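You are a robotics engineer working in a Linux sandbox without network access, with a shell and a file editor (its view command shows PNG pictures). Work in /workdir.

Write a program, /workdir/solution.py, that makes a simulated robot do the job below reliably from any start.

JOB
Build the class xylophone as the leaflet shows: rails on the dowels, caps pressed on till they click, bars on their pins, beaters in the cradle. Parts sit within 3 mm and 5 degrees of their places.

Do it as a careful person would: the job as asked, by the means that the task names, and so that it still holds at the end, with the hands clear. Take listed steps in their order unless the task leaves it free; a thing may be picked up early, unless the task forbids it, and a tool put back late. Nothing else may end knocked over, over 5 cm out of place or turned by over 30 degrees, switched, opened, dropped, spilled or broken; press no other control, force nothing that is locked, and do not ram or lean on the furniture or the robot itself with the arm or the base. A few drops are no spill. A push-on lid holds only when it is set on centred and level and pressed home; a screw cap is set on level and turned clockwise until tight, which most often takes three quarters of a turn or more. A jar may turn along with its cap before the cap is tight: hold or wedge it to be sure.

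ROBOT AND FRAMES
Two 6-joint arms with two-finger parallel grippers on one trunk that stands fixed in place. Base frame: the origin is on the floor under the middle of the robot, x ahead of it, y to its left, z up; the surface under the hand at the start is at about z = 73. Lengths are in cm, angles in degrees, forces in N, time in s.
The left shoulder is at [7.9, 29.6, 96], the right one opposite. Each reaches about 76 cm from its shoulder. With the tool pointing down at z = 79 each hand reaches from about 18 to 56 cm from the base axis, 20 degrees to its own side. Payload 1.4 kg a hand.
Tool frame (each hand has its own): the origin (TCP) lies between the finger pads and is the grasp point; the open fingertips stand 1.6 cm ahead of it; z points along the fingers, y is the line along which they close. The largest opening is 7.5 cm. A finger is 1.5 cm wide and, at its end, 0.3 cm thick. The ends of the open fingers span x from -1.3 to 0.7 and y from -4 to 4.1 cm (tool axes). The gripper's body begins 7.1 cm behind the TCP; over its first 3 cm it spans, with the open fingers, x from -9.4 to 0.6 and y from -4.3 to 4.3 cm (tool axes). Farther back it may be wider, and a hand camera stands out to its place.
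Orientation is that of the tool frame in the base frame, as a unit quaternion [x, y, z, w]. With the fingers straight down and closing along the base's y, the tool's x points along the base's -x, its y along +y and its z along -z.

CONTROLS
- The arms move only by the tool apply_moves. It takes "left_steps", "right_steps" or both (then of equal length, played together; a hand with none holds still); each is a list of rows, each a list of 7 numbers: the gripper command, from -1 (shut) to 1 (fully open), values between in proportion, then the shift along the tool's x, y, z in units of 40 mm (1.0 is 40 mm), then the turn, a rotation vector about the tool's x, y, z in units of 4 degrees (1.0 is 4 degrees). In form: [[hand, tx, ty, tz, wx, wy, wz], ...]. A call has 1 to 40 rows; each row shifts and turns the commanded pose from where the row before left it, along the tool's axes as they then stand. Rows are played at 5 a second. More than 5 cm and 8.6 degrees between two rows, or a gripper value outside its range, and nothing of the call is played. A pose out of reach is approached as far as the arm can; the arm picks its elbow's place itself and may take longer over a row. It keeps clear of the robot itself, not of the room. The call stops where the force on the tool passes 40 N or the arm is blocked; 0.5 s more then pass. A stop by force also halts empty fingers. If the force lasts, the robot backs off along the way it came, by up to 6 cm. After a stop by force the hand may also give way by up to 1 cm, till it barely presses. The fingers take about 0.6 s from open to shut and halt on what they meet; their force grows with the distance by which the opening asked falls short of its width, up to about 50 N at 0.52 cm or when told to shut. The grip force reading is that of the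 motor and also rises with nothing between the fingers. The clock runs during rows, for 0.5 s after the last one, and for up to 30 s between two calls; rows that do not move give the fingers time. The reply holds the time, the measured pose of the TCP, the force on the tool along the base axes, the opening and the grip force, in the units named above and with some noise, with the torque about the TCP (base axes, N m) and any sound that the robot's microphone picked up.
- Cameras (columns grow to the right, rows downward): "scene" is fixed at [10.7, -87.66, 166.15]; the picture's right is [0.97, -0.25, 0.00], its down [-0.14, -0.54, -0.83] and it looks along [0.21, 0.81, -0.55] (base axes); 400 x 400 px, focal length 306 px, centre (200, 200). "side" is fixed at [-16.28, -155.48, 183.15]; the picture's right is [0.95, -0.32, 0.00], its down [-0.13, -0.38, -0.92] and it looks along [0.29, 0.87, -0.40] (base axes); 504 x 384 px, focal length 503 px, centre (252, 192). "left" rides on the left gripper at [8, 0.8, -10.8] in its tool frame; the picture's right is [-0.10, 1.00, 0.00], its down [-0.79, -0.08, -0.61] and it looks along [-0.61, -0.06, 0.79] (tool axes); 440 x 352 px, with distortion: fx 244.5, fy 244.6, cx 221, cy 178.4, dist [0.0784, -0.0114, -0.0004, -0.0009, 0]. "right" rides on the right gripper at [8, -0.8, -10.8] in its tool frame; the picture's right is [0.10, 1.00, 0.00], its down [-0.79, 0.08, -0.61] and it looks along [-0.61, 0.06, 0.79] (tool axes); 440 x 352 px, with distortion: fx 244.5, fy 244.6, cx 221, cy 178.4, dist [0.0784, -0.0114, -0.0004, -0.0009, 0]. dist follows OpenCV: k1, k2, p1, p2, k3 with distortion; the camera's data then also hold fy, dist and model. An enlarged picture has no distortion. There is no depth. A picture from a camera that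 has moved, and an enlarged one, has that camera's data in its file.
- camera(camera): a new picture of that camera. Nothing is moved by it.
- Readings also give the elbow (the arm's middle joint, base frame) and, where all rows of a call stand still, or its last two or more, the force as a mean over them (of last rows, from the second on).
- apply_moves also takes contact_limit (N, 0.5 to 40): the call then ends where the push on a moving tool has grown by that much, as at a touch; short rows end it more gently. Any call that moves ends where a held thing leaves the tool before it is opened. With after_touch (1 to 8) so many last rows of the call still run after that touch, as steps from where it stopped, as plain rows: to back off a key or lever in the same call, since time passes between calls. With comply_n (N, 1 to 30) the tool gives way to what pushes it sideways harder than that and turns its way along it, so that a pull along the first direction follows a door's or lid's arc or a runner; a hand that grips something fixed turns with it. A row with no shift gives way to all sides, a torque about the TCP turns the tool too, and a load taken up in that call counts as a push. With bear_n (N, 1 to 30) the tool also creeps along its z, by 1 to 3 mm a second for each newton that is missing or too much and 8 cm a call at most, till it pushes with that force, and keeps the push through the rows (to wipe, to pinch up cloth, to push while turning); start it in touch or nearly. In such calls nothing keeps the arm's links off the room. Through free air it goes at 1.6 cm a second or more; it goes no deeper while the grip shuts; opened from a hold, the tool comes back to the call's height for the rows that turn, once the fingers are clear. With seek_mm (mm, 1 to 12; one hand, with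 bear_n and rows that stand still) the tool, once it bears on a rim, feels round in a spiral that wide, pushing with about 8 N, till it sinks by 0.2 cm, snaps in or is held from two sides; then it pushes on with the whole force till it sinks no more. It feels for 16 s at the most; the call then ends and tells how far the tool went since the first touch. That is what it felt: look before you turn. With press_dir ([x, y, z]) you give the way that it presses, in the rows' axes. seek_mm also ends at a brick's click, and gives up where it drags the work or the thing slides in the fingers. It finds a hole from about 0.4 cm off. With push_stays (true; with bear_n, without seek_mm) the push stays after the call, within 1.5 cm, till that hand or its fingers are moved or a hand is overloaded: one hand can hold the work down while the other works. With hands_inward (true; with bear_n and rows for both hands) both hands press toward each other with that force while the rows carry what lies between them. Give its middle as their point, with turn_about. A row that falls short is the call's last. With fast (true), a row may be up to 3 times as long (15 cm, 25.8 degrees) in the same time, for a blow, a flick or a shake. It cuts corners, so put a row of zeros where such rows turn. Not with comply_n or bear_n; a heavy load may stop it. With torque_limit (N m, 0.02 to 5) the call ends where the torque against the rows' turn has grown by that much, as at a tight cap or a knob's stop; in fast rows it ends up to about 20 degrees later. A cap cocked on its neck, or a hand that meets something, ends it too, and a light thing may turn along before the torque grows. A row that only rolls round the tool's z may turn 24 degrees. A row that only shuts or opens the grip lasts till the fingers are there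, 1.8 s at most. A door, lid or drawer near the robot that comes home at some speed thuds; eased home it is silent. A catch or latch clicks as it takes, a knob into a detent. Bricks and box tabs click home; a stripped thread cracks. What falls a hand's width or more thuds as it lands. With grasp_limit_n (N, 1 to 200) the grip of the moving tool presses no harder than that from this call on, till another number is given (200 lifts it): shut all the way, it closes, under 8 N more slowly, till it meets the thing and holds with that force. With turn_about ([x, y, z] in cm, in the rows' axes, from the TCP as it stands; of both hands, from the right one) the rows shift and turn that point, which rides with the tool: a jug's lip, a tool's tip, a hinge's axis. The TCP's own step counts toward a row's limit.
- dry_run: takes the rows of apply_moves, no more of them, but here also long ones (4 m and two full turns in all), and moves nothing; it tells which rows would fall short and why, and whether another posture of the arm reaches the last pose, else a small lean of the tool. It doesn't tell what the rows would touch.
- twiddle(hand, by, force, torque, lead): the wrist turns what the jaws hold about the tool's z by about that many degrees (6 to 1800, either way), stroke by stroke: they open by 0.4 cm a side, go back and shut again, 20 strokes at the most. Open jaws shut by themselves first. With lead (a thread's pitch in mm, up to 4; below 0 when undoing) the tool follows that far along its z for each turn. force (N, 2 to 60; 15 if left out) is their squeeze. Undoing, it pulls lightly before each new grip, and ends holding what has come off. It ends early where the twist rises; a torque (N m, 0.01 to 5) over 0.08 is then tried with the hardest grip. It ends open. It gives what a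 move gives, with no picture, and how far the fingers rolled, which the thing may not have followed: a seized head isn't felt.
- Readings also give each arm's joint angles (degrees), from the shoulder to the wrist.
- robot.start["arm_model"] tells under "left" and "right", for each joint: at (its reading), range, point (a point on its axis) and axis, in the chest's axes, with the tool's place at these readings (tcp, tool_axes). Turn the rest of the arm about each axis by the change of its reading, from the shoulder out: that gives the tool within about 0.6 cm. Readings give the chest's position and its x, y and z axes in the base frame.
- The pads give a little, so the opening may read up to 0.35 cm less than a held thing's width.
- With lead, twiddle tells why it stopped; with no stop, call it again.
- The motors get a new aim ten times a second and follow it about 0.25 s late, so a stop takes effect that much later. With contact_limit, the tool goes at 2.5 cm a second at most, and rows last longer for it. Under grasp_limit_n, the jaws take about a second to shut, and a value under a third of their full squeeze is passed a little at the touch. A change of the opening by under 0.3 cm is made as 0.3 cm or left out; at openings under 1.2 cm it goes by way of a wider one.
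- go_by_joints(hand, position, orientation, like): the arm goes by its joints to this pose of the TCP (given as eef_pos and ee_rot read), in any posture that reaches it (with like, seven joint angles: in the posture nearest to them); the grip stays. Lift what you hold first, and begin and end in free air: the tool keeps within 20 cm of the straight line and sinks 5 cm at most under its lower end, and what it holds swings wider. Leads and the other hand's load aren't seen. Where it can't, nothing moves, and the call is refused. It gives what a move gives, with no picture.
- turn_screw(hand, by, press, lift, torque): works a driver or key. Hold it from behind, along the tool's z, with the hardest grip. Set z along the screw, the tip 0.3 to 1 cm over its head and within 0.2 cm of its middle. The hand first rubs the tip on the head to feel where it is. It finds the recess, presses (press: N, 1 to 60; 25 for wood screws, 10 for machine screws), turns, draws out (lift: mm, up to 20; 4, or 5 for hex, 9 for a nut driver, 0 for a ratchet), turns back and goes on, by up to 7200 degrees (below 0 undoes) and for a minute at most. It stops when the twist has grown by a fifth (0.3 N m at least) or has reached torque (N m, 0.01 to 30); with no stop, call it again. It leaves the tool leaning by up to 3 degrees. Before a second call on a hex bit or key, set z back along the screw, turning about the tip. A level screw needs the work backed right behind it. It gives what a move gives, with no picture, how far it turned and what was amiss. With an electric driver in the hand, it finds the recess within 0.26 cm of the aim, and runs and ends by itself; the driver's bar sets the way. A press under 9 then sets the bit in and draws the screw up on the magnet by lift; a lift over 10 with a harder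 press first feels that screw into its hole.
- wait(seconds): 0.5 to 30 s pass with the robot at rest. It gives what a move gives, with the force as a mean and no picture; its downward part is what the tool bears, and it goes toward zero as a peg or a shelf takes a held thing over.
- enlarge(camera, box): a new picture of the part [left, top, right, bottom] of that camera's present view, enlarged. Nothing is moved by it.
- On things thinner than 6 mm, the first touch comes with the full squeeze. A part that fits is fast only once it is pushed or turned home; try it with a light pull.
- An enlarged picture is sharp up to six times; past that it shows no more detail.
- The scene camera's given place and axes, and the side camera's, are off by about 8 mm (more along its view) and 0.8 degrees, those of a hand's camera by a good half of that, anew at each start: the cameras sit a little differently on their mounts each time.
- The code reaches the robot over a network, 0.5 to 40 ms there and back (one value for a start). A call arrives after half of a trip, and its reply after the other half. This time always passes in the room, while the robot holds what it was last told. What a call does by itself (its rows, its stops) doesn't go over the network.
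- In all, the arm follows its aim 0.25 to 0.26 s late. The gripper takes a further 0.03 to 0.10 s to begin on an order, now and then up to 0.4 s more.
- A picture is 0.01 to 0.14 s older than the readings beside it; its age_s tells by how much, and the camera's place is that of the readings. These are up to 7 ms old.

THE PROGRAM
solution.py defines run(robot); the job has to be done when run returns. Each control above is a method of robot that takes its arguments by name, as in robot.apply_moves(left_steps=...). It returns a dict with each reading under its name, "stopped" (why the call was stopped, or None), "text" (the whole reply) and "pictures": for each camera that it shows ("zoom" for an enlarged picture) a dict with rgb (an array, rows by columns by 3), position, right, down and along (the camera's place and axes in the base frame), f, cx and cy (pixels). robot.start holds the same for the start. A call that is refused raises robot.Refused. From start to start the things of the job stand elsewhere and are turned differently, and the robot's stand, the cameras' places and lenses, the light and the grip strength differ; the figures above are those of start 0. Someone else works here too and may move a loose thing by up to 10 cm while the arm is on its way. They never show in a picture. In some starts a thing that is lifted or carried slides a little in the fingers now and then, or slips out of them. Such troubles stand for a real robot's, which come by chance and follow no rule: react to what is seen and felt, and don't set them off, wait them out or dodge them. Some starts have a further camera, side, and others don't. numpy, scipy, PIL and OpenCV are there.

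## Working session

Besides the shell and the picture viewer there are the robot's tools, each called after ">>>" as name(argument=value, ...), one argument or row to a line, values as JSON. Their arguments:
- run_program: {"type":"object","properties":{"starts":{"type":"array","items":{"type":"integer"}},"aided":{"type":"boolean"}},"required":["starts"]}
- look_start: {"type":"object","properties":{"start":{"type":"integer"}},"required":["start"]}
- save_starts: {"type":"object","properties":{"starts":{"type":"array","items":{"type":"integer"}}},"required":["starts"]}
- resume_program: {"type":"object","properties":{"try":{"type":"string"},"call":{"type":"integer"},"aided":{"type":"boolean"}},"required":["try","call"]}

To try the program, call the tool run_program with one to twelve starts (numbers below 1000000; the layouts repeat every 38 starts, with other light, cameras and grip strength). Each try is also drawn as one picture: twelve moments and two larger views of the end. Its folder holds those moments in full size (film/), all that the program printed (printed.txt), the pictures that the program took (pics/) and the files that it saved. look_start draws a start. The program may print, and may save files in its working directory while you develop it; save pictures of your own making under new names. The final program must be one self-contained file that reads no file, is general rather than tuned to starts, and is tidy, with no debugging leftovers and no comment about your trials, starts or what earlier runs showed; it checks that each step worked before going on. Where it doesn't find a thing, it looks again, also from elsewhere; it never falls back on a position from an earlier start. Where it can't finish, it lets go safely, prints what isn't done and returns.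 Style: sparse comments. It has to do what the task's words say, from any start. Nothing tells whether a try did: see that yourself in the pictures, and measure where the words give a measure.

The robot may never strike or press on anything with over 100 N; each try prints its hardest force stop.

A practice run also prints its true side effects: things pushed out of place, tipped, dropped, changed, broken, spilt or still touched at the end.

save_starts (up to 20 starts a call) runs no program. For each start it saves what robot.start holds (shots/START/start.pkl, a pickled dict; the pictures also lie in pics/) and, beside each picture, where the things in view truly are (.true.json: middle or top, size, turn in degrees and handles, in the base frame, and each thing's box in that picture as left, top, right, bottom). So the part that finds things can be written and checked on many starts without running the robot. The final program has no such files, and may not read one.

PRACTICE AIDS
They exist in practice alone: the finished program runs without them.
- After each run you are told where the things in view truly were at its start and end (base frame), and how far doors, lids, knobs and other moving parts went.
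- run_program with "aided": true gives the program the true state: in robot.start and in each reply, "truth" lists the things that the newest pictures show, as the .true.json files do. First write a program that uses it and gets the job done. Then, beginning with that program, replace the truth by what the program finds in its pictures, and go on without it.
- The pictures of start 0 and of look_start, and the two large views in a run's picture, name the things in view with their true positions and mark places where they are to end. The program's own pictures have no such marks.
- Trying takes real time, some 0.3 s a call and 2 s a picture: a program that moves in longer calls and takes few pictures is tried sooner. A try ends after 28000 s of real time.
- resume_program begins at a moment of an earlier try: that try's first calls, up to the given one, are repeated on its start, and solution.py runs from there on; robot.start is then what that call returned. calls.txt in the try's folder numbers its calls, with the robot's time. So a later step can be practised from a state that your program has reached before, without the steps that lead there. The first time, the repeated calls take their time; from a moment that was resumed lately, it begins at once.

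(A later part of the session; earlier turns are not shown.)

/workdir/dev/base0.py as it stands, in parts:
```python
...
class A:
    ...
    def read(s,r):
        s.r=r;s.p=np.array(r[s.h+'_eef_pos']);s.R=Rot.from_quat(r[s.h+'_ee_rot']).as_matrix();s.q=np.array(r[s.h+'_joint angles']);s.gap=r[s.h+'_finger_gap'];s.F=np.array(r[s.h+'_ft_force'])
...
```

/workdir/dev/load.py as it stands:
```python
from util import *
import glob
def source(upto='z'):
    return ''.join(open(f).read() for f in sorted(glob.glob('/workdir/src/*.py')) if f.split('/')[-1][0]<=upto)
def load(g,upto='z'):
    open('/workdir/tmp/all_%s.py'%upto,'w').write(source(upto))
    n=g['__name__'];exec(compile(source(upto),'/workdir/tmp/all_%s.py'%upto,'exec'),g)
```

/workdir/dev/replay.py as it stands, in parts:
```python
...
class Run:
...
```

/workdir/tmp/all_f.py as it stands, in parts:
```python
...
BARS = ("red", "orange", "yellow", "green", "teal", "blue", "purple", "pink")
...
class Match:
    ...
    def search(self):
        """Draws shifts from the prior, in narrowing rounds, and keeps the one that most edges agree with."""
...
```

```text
truly, at the start (base frame, cm): pinned felt rail middle [35.3, -1.0, 75.7], turned -90.0 degrees; pinned felt rail middle [39.3, -1.0, 75.7], turned -90.0 degrees; red note bar middle [56.7, -26.6, 74.7], turned -90.0 degrees; orange note bar middle [51.3, 28.8, 74.7], turned 89.0 degrees; yellow note bar middle [56.7, -36.4, 74.7], turned -90.0 degrees; green note bar middle [56.7, 19.7, 74.7], turned -90.0 degrees; teal note bar middle [60.3, -22.4, 74.7], turned 91.0 degrees; blue note bar middle [56.7, 34.4, 74.7], turned -90.0 degrees; purple note bar middle [56.7, -31.5, 74.7], turned -90.0 degrees; pink note bar middle [50.9, 23.8, 74.7], turned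 -86.0 degrees; xylophone beater middle [54.9, 39.2, 76.1], turned 91.0 degrees; xylophone beater middle [54.8, -41.2, 76.1], turned 91.0 degrees; black dowel cap middle [37.2, 19.8, 75.0], turned 145.0 degrees; black dowel cap middle [42.4, 24.8, 75.0], turned 105.0 degrees; black dowel cap middle [44.4, -35.1, 75.0], turned -9.0 degrees; black dowel cap middle [47.5, -32.0, 75.0], turned -96.0 degrees
truly, at the end (base frame, cm): pinned felt rail middle [62.2, -1.0, 79.7], turned -93.0 degrees; pinned felt rail middle [54.0, -0.9, 79.8], turned -87.0 degrees; red note bar middle [58.0, 10.2, 80.3], turned 88.0 degrees; orange note bar middle [58.1, 13.1, 80.7], turned 87.0 degrees; yellow note bar middle [57.6, 3.6, 82.3], turned 86.0 degrees; green note bar middle [58.0, 0.5, 80.3], turned -90.0 degrees; teal note bar middle [58.9, -7.8, 81.0], turned 179.0 degrees; blue note bar middle [44.6, 0.6, 77.5], turned 116.0 degrees; purple note bar middle [54.8, -21.9, 74.7], turned -90.0 degrees; pink note bar middle [56.1, -10.4, 81.0], turned 88.0 degrees; xylophone beater middle [45.0, 18.5, 0.9], turned -115.0 degrees; xylophone beater middle [47.5, -1.7, 80.0], turned 9.0 degrees; black dowel cap middle [57.0, 16.8, 75.0], turned -105.0 degrees; black dowel cap middle [63.1, 14.7, 80.2], turned 90.0 degrees; xylophone work board middle [49.6, -1.0, 74.8], turned -90.0 degrees; xylophone sound box middle [54.0, -1.0, 77.3], turned -90.0 degrees
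CRASH Traceback (most recent call last):
  File "solution.py", line 549, in joints
    T[..., :3, 3] -= x[self.LOCAL][:3]
    ~^^^^^^^^^^^^
IndexError: too many indices for array: array is 1-dimensional, but 2 were indexed

rai@77 rai@118 cap@162 DROP [180 dropped] lose cap DROP [214 dropped] lose cap cap@279 DROP [297 dropped] lose cap DROP [337 dropped] lose cap [368 fingers don't get down around cap] [419 cap has slid in fingers] set cap@472 lose cap lose cap lose cap [484 enough] GIVEUP cap@484 lose cap [496 enough] GIVEUP red@496 set DROP [541 dropped] lose red ora@621 DROP [639 dropped] lose orange lose orange [657 orange bar isn't found] GIVEUP yel@657 set DROP [704 dropped] lose yellow gre@763 DROP [779 dropped] lose green tea@842 DROP [860 dropped] lose teal [879 teal bar isn't found] GIVEUP blu@879 set DROP [926 dropped] lose blue [943 blue bar isn't found] GIVEUP pur@943 DROP [960 dropped] lose purple [1043 no go] set [1120 no go] set [1130 enough] GIVEUP pin@1130 set [1147 stopped in row 5 (left hand): held thing left ] lose pink set DROP [1198 dropped] lose pink lose pink [1208 enough] GIVEUP bea@1208 DROP [1225 dropped] lose beater set DROP [1283 dropped] lose beater | looks 53 real 2156

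start 197: the program ran to its end; ended at 1977 s after 1753 calls; force stops 0; side effects: none; picture: runs/027_start197/film.png
truly, at the start (base frame, cm): pinned felt rail middle [35.3, -6.0, 75.7], turned -90.0 degrees; pinned felt rail middle [39.3, -6.0, 75.7], turned -90.0 degrees; red note bar middle [56.7, -31.6, 74.7], turned -90.0 degrees; orange note bar middle [56.7, 24.5, 74.7], turned -90.0 degrees; yellow note bar middle [56.7, -41.4, 74.7], turned -90.0 degrees; green note bar middle [56.7, 14.7, 74.7], turned -90.0 degrees; teal note bar middle [58.4, -27.2, 74.7], turned -87.0 degrees; blue note bar middle [56.7, 29.4, 74.7], turned -90.0 degrees; purple note bar middle [56.7, -36.5, 74.7], turned -90.0 degrees; pink note bar middle [56.7, 19.6, 74.7], turned -90.0 degrees; xylophone beater middle [54.9, 34.2, 76.1], turned 91.0 degrees; xylophone beater middle [54.8, -46.2, 76.1], turned 91.0 degrees; black dowel cap middle [41.4, 19.3, 75.0], turned -45.0 degrees; black dowel cap middle [36.9, 20.1, 75.0], turned -86.0 degrees; black dowel cap middle [32.2, -21.6, 73.8], turned -80.0 degrees; black dowel cap middle [40.8, -41.4, 75.0], turned 67.0 degrees
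truly, at the end (base frame, cm): pinned felt rail middle [62.1, -6.0, 79.7], turned -93.0 degrees; pinned felt rail middle [54.1, -5.9, 79.7], turned -87.0 degrees; red note bar middle [48.7, 3.5, 78.3], turned 93.0 degrees; orange note bar middle [39.5, 3.1, 74.7], turned -179.0 degrees; yellow note bar middle [58.2, -1.0, 80.2], turned -90.0 degrees; green note bar middle [58.1, -4.2, 80.2], turned 90.0 degrees; teal note bar middle [58.1, -7.6, 80.2], turned -90.0 degrees; blue note bar middle [47.6, -15.8, 77.3], turned 147.0 degrees; purple note bar middle [58.3, -15.0, 80.9], turned -5.0 degrees; pink note bar middle [58.2, -17.2, 80.2], turned 90.0 degrees; xylophone beater middle [49.6, 14.9, 75.1], turned 2.0 degrees; xylophone beater middle [44.5, -6.7, 77.2], turned 4.0 degrees; black dowel cap middle [53.1, 9.7, 80.2], turned 177.0 degrees; black dowel cap middle [63.0, 9.6, 80.2], turned -158.0 degrees; black dowel cap middle [55.0, -21.7, 80.2], turned -91.0 degrees; black dowel cap middle [59.3, -22.0, 79.0], turned 82.0 degrees
rai@71 rai@117 cap@168 DROP [186 dropped] lose cap [253 stopped in row 5 (left hand): arm was blocked;] cap@256 DROP [275 dropped] lose cap [337 stopped in row 3 (right hand): arm was blocked] [340 cap isn't seated] [349 cap has moved] [395 stopped in row 5 (right hand): arm was blocked] [398 cap isn't seated] [407 cap has moved] [409 enough] GIVEUP cap@409 DROP [427 dropped] lose cap [476 cap isn't seen between fingers] set cap@537 DROP [558 dropped] lose cap red@627 set [662 red bar has moved] DROP [681 dropped] lose red [695 red bar isn't found] GIVEUP ora@695 DROP [712 dropped] lose orange [801 no go] set [880 no go] set [891 enough] GIVEUP yel@891 DROP [911 dropped] lose yellow gre@970 set DROP [1019 dropped] lose green tea@1085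 DROP [1102 dropped] lose teal blu@1162 set DROP [1208 dropped] lose blue lose blue [1229 blue bar isn't where it was] [1236 blue bar isn't found] GIVEUP pur@1236 DROP [1255 dropped] lose purple [1269 purple bar isn't found] GIVEUP pin@1269 set DROP [1316 dropped] lose pink bea@1381 DROP [1401 dropped] lose beater [1484 no go] set [1555 no go] set [1565 enough] GIVEUP bea@1565 DROP [1586 dropped] lose beater [1653 beater isn't seated] [1702 beater isn't seated] | looks 51 real 2448
```

```bash
cd /workdir; cat > dev/drops.py <<'E'
from replay import *
import re
def drops(prefix='027'):
    out=[]
    for d in sorted(glob.glob('/workdir/runs/%s_start*/'%prefix)):
        name=d.split('/')[-2];r=Run(name);L=open(d+'log.txt').read().split('\n')
        box=None
        for i,l in enumerate(L):
            if '] DROP' not in l: continue
            call=int(l.split()[0][1:]);kind,idx=l.split()[3],int(l.split()[4]);row=l.split()[6]
            nxt=next((int(x.split()[0][1:]) for x in L[i+1:] if re.search(r'\] (PICK|RESULT)',x)),10**9)
            res=next((x.split()[3] for x in L[i+1:] if '] RESULT' in x),'?')
            after=[s for s in r.snaps if call<s['call']<=nxt];before=[s for s in r.snaps if s['call']<call]
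            if not after: continue
            K=after[0]['kit'];mine=lambda s:[t for t in s['truth'] if kind in t['name'].split() and 'lead' not in t['name'] and 'plug' not in t['name']]
            t0=[t for s in r.snaps for t in s['truth'] if 'sound box' in t['name'] or 'work board' in t['name']]
            bt=[t for s in r.snaps[:30] for t in s['truth'] if 'beater' in t['name']]
            old=[np.array(t['centre']) for s in before for t in mine(s)] if kind in('cap','beater','rail') else []
            cand=[t for s in after for t in mine(s) if all(np.linalg.norm(t['centre']-o)>.4 for o in old)]
            bx=round((bt[0]['centre'][0]-.95-3.9)/5)*5+3.9;by=round((bt[0]['centre'][1]-np.sign(bt[0]['centre'][1]+5)*40.2+1)/5)*5-1
            out.append(dict(run=name,call=call,kind=kind,idx=idx,row=row,res=res,calls=[s['call'] for s in after],t=cand[-1] if cand else None,origin=np.array([bx,by,74.2])))
    return out
if __name__=='__main__':
    D=drops(*sys.argv[1:]);pickle.dump(D,open('/workdir/tmp/drops.pkl','wb'))
    for g in('rail','cap','bar','beater'):
        s=[]
        for k,x in enumerate(D):
            if (x['kind'] if x['kind'] not in BARS else 'bar')!=g: continue
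            t=x['t']
            s.append('%d:%s '%(k,x['row'])+('?' if t is None else '%.0f,%.0f,%.1f y%.0f T%d'%(*(t['centre']-x['origin']),(t['yaw']+(90 if g=='bar' else 0)+90)%180-90,t['tilt']))+(' ok' if x['res']=='ok' else ''))
        print(g,len(s),' | '.join(s))
E
python3 dev/drops.py
```

```text
rail 0 
cap 47 0:1/30 -11,26,0.8 y-75 T0 ok | 1:29/32 3,18,0.8 y75 T88 ok | 2:19/25 4,-19,0.8 y3 T0 ok | 3:22/31 -4,-19,0.8 y-69 T88 ok | 14:11/29 -10,29,0.8 y-29 T0 ok | 15:15/24 1,25,1.9 y77 T0 ok | 16:14/19 3,-20,1.9 y34 T0 ok | 17:22/31 2,1,1.6 y73 T88 | 27:3/29 ? ok | 28:4/19 -13,-37,0.8 y-44 T0 ok | 29:23/25 -5,16,1.6 y30 T180 | 30:17/24 -5,-19,0.8 y6 T0 ok | 40:7/30 -16,26,0.8 y-82 T0 ok | 41:7/25 -13,-35,3.4 y67 T0 | 42:8/20 -10,24,0.8 y-47 T0 ok | 43:11/26 -16,-16,0.8 y-76 T0 ok | 54:1/26 ? ok | 55:24/24 -3,-18,0.8 y-90 T87 ok | 56:3/21 -8,-29,0.8 y-42 T0 ok | 57:14/14 -1,18,0.8 y1 T87 | 67:27/30 4,16,4.8 y-88 T87 ok | 68:20/36 -8,-7,4.0 y44 T0 ok | 69:29/32 8,14,6.0 y70 T0 ok | 70:27/30 6,-19,0.8 y-87 T87 | 80:15/28 -4,16,1.6 y36 T0 ok | 81:6/25 ? ok | 82:12/24 -5,-28,0.8 y27 T0 | 83:28/32 3,-16,4.8 y-73 T180 | 94:25/27 5,18,0.8 y-13 T180 | 95:26/28 3,-13,1.6 y5 T88 ok | 96:14/20 8,-28,0.8 y31 T0 ok | 106:9/28 -15,18,0.8 y-37 T0 ok | 107:21/39 -8,-22,0.8 y4 T87 ok | 108:7/39 -13,-32,0.8 y48 T0 ok | 109:3/47 ? ok | 119:19/30 -1,23,0.8 y46 T0 ok | 120:21/29 2,-20,0.8 y89 T0 ok | 121:22/32 1,-22,0.8 y26 T0 ok | 122:5/30 -19,26,0.8 y18 T0 | 133:12/29 -6,24,0.8 y38 T87 ok | 134:18/54 -16,16,0.8 y69 T88 ok | 135:22/33 0,4,6.3 y18 T0 ok | 136:13/22 0,-23,0.8 y42 T0 ok | 147:18/31 -4,22,0.8 y8 T88 | 148:28/35 3,21,0.8 y58 T180 | 149:16/23 1,-28,0.8 y-84 T180 | 150:18/28 -6,-14,1.6 y49 T0
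bar 90 4:11/25 -13,-9,0.5 y86 T0 ok | 5:17/22 4,14,6.5 y-2 T29 | 6:9/27 -14,-14,0.5 y-88 T0 ok | 7:11/17 3,14,7.6 y-11 T20 ok | 8:14/17 5,-7,6.7 y81 T90 | 9:19/27 -8,2,4.0 y33 T32 | 10:7/18 2,-30,0.5 y1 T0 | 11:20/25 2,-9,6.7 y-2 T40 | 18:20/30 6,-4,6.8 y-1 T43 | 19:10/17 5,24,1.6 y8 T0 ok | 20:14/27 3,-22,1.5 y-14 T20 | 21:5/22 2,21,0.5 y0 T0 ok | 22:19/22 2,-1,7.1 y-1 T39 | 23:18/21 5,-13,6.0 y6 T9 ok | 24:9/25 -13,17,0.5 y86 T0 | 31:12/27 3,-19,1.2 y-1 T31 | 32:28/28 5,9,6.7 y-8 T90 | 33:17/28 6,-30,0.5 y18 T0 ok | 34:17/24 4,6,6.8 y0 T45 | 35:4/23 -11,21,0.5 y0 T0 ok | 36:6/21 -13,-31,0.5 y-21 T0 ok | 37:15/26 -9,10,1.3 y-2 T0 | 44:24/28 2,10,6.0 y1 T0 | 45:4/19 2,30,0.5 y0 T0 | 46:4/31 3,-35,0.5 y0 T0 ok | 47:14/22 -8,19,1.2 y32 T175 ok | 48:7/17 4,-21,0.5 y2 T0 ok | 49:22/36 -6,-9,3.4 y54 T19 | 50:17/17 4,-9,6.9 y0 T116 | 51:9/27 -13,23,0.5 y46 T0 ok | 58:16/29 3,-13,6.0 y-2 T0 | 59:9/19 4,30,0.5 y0 T180 ok | 60:4/29 3,-36,0.5 y1 T0 ok | 61:16/24 -6,8,3.5 y-88 T40 | 62:8/16 3,-22,0.5 y0 T180 ok | 63:8/22 -13,17,0.5 y58 T0 ok | 64:3/17 3,-31,0.5 y0 T0 ok | 65:8/25 -14,17,0.5 y59 T0 | 71:22/25 2,10,6.5 y-2 T10 | 72:12/18 3,18,1.2 y-87 T90 | 73:28/28 4,2,6.9 y1 T115 | 74:11/18 3,-14,6.2 y0 T24 | 75:14/25 -14,10,1.0 y60 T174 ok | 76:9/17 3,-26,0.5 y1 T0 ok | 77:13/24 -7,3,2.7 y58 T13 ok | 84:24/26 3,10,6.7 y-2 T90 | 85:8/19 4,28,0.5 y-1 T0 | 86:5/29 3,-36,0.5 y1 T0 ok | 87:32/34 4,-1,6.8 y0 T130 | 88:3/16 3,-20,0.5 y0 T0 | 89:8/25 -17,26,0.5 y88 T0 ok | 90:16/17 4,-10,6.8 y4 T43 | 91:9/28 -13,23,0.5 y49 T0 | 97:13/28 3,-18,1.0 y0 T3 | 98:8/19 4,24,1.2 y0 T35 | 99:27/29 4,3,6.0 y0 T0 | 100:14/20 -5,10,4.8 y39 T17 | 101:21/29 3,-9,6.8 y0 T124 | 102:4/22 -14,18,0.5 y60 T0 ok | 103:8/18 9,-28,0.5 y9 T0 | 110:3/27 -14,-9,0.5 y-90 T0 ok | 111:10/19 4,26,0.5 y-1 T0 ok | 112:4/28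 3,-35,0.5 y0 T0 ok | 113:12/21 -9,15,2.0 y-75 T90 | 114:12/16 3,-9,6.8 y0 T126 | 115:16/17 4,-10,7.7 y0 T46 | 116:17/26 -9,2,1.3 y45 T0 | 123:19/29 2,-4,7.1 y-86 T87 | 124:18/22 5,13,6.0 y0 T0 | 125:14/28 3,-25,0.5 y4 T0 ok | 126:9/19 -9,19,0.5 y-8 T0 ok | 127:23/26 4,-7,6.7 y-1 T90 | 128:1/24 -14,21,0.5 y-90 T0 | 129:4/17 3,-30,0.5 y0 T0 | 130:16/27 -7,6,3.3 y48 T23 | 137:2/22 -14,-12,0.5 y89 T0 ok | 138:17/18 4,9,6.8 y0 T47 | 139:7/22 -17,-14,0.5 y-90 T0 ok | 140:6/17 3,20,0.5 y0 T0 ok | 141:36/36 4,-4,6.7 y17 T90 | 142:5/28 -12,31,0.5 y-88 T0 | 143:5/18 3,-30,0.5 y0 T0 ok | 144:4/27 3,26,0.5 y0 T0 ok | 151:37/49 5,1,6.0 y-11 T0 | 152:3/18 2,31,0.5 y-1 T0 ok | 153:15/28 3,-23,1.1 y0 T31 | 154:20/21 3,3,6.8 y1 T20 | 155:6/22 -14,18,0.5 y61 T0 ok | 156:4/18 3,-31,0.5 y1 T0 ok | 157:22/25 2,-7,7.3 y-1 T23
beater 23 12:25/34 -9,20,-73.3 y65 T88 | 13:5/19 -14,-24,0.9 y52 T88 | 25:20/34 -5,17,4.0 y35 T70 | 26:29/46 -6,-14,3.2 y23 T89 | 38:10/31 0,36,0.9 y80 T88 ok | 39:14/47 -0,-35,0.9 y86 T88 ok | 52:2/30 ? | 53:15/48 -0,-34,0.9 y83 T88 ok | 66:19/32 -4,15,4.4 y58 T68 | 78:2/34 ? | 79:20/47 -3,-28,0.9 y68 T88 | 92:28/31 -6,-0,2.7 y0 T90 | 93:7/42 ? | 104:11/34 0,37,0.9 y85 T88 | 105:21/49 -7,-34,0.9 y53 T88 | 117:10/32 0,34,0.9 y77 T88 ok | 118:35/50 -44,-12,-68.7 y-90 T88 | 131:12/32 -1,31,0.9 y72 T88 | 132:14/51 0,-36,0.9 y-86 T88 | 145:31/34 -6,-1,2.7 y0 T90 ok | 146:8/45 ? ok | 158:6/34 0,40,1.9 y-90 T90 ok | 159:25/48 -58,-59,-73.3 y-29 T88
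```

```bash
cd /workdir; ls; ls src dev; wc -l src/*.py; cat dev/build.py; cat dev/ed.py
```

```text
dev
pics
runs
shots
solution.py
src
start0
tmp
dev:
base0.py
base1.py
build.py
dbg.py
drop.py
drop0.py
drops.py
e.py
ed.py
fake.py
geom.py
kin.py
lg.sh
load.py
mock.py
mont.py
pic.py
plot.py
rep.py
replay.py
sv.py
t1.py
t10.py
t11.py
t12.py
t13.py
t14.py
t15.py
t16.py
t17.py
t18.py
t19.py
t2.py
t20.py
t21.py
t22.py
t23.py
t24.py
t25.py
t26.py
t27.py
t28.py
t29.py
t3.py
t30.py
t31.py
t32.py
t33.py
t34.py
t4.py
t40.py
t5.py
t6.py
t7.py
t8.py
t9.py
truth.py
util.py
views.py
x1.py
x2.py
x3.py
x4.py
x5.py
x6.py

src:
a_kin.py
b_model.py
c_vision.py
d_arm.py
e_kit.py
f_plan.py
g_eyes.py
h_job.py
  153 src/a_kin.py
  133 src/b_model.py
  229 src/c_vision.py
  252 src/d_arm.py
  218 src/e_kit.py
  133 src/f_plan.py
  193 src/g_eyes.py
  255 src/h_job.py
 1566 total
import sys,glob
src=''.join(open(f).read() for f in sorted(glob.glob('/workdir/src/*.py')))
for t in sys.argv[1:]: src+='\n\n'+open('/workdir/dev/%s.py'%t).read()
compile(src,'solution.py','exec')
open('/workdir/solution.py','w').write(src);print(len(src.splitlines()),'lines')
def sub(f,a,b,n=1):
    f='/workdir/'+f;s=open(f).read();assert a in s,(f,a);open(f,'w').write(s.replace(a,b) if n==0 else s.replace(a,b,n))
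def between(f,a,b,new):
    f='/workdir/'+f;s=open(f).read();i=s.index(a);j=s.index(b,i) if b else len(s);open(f,'w').write(s[:i]+new+s[j:])
```

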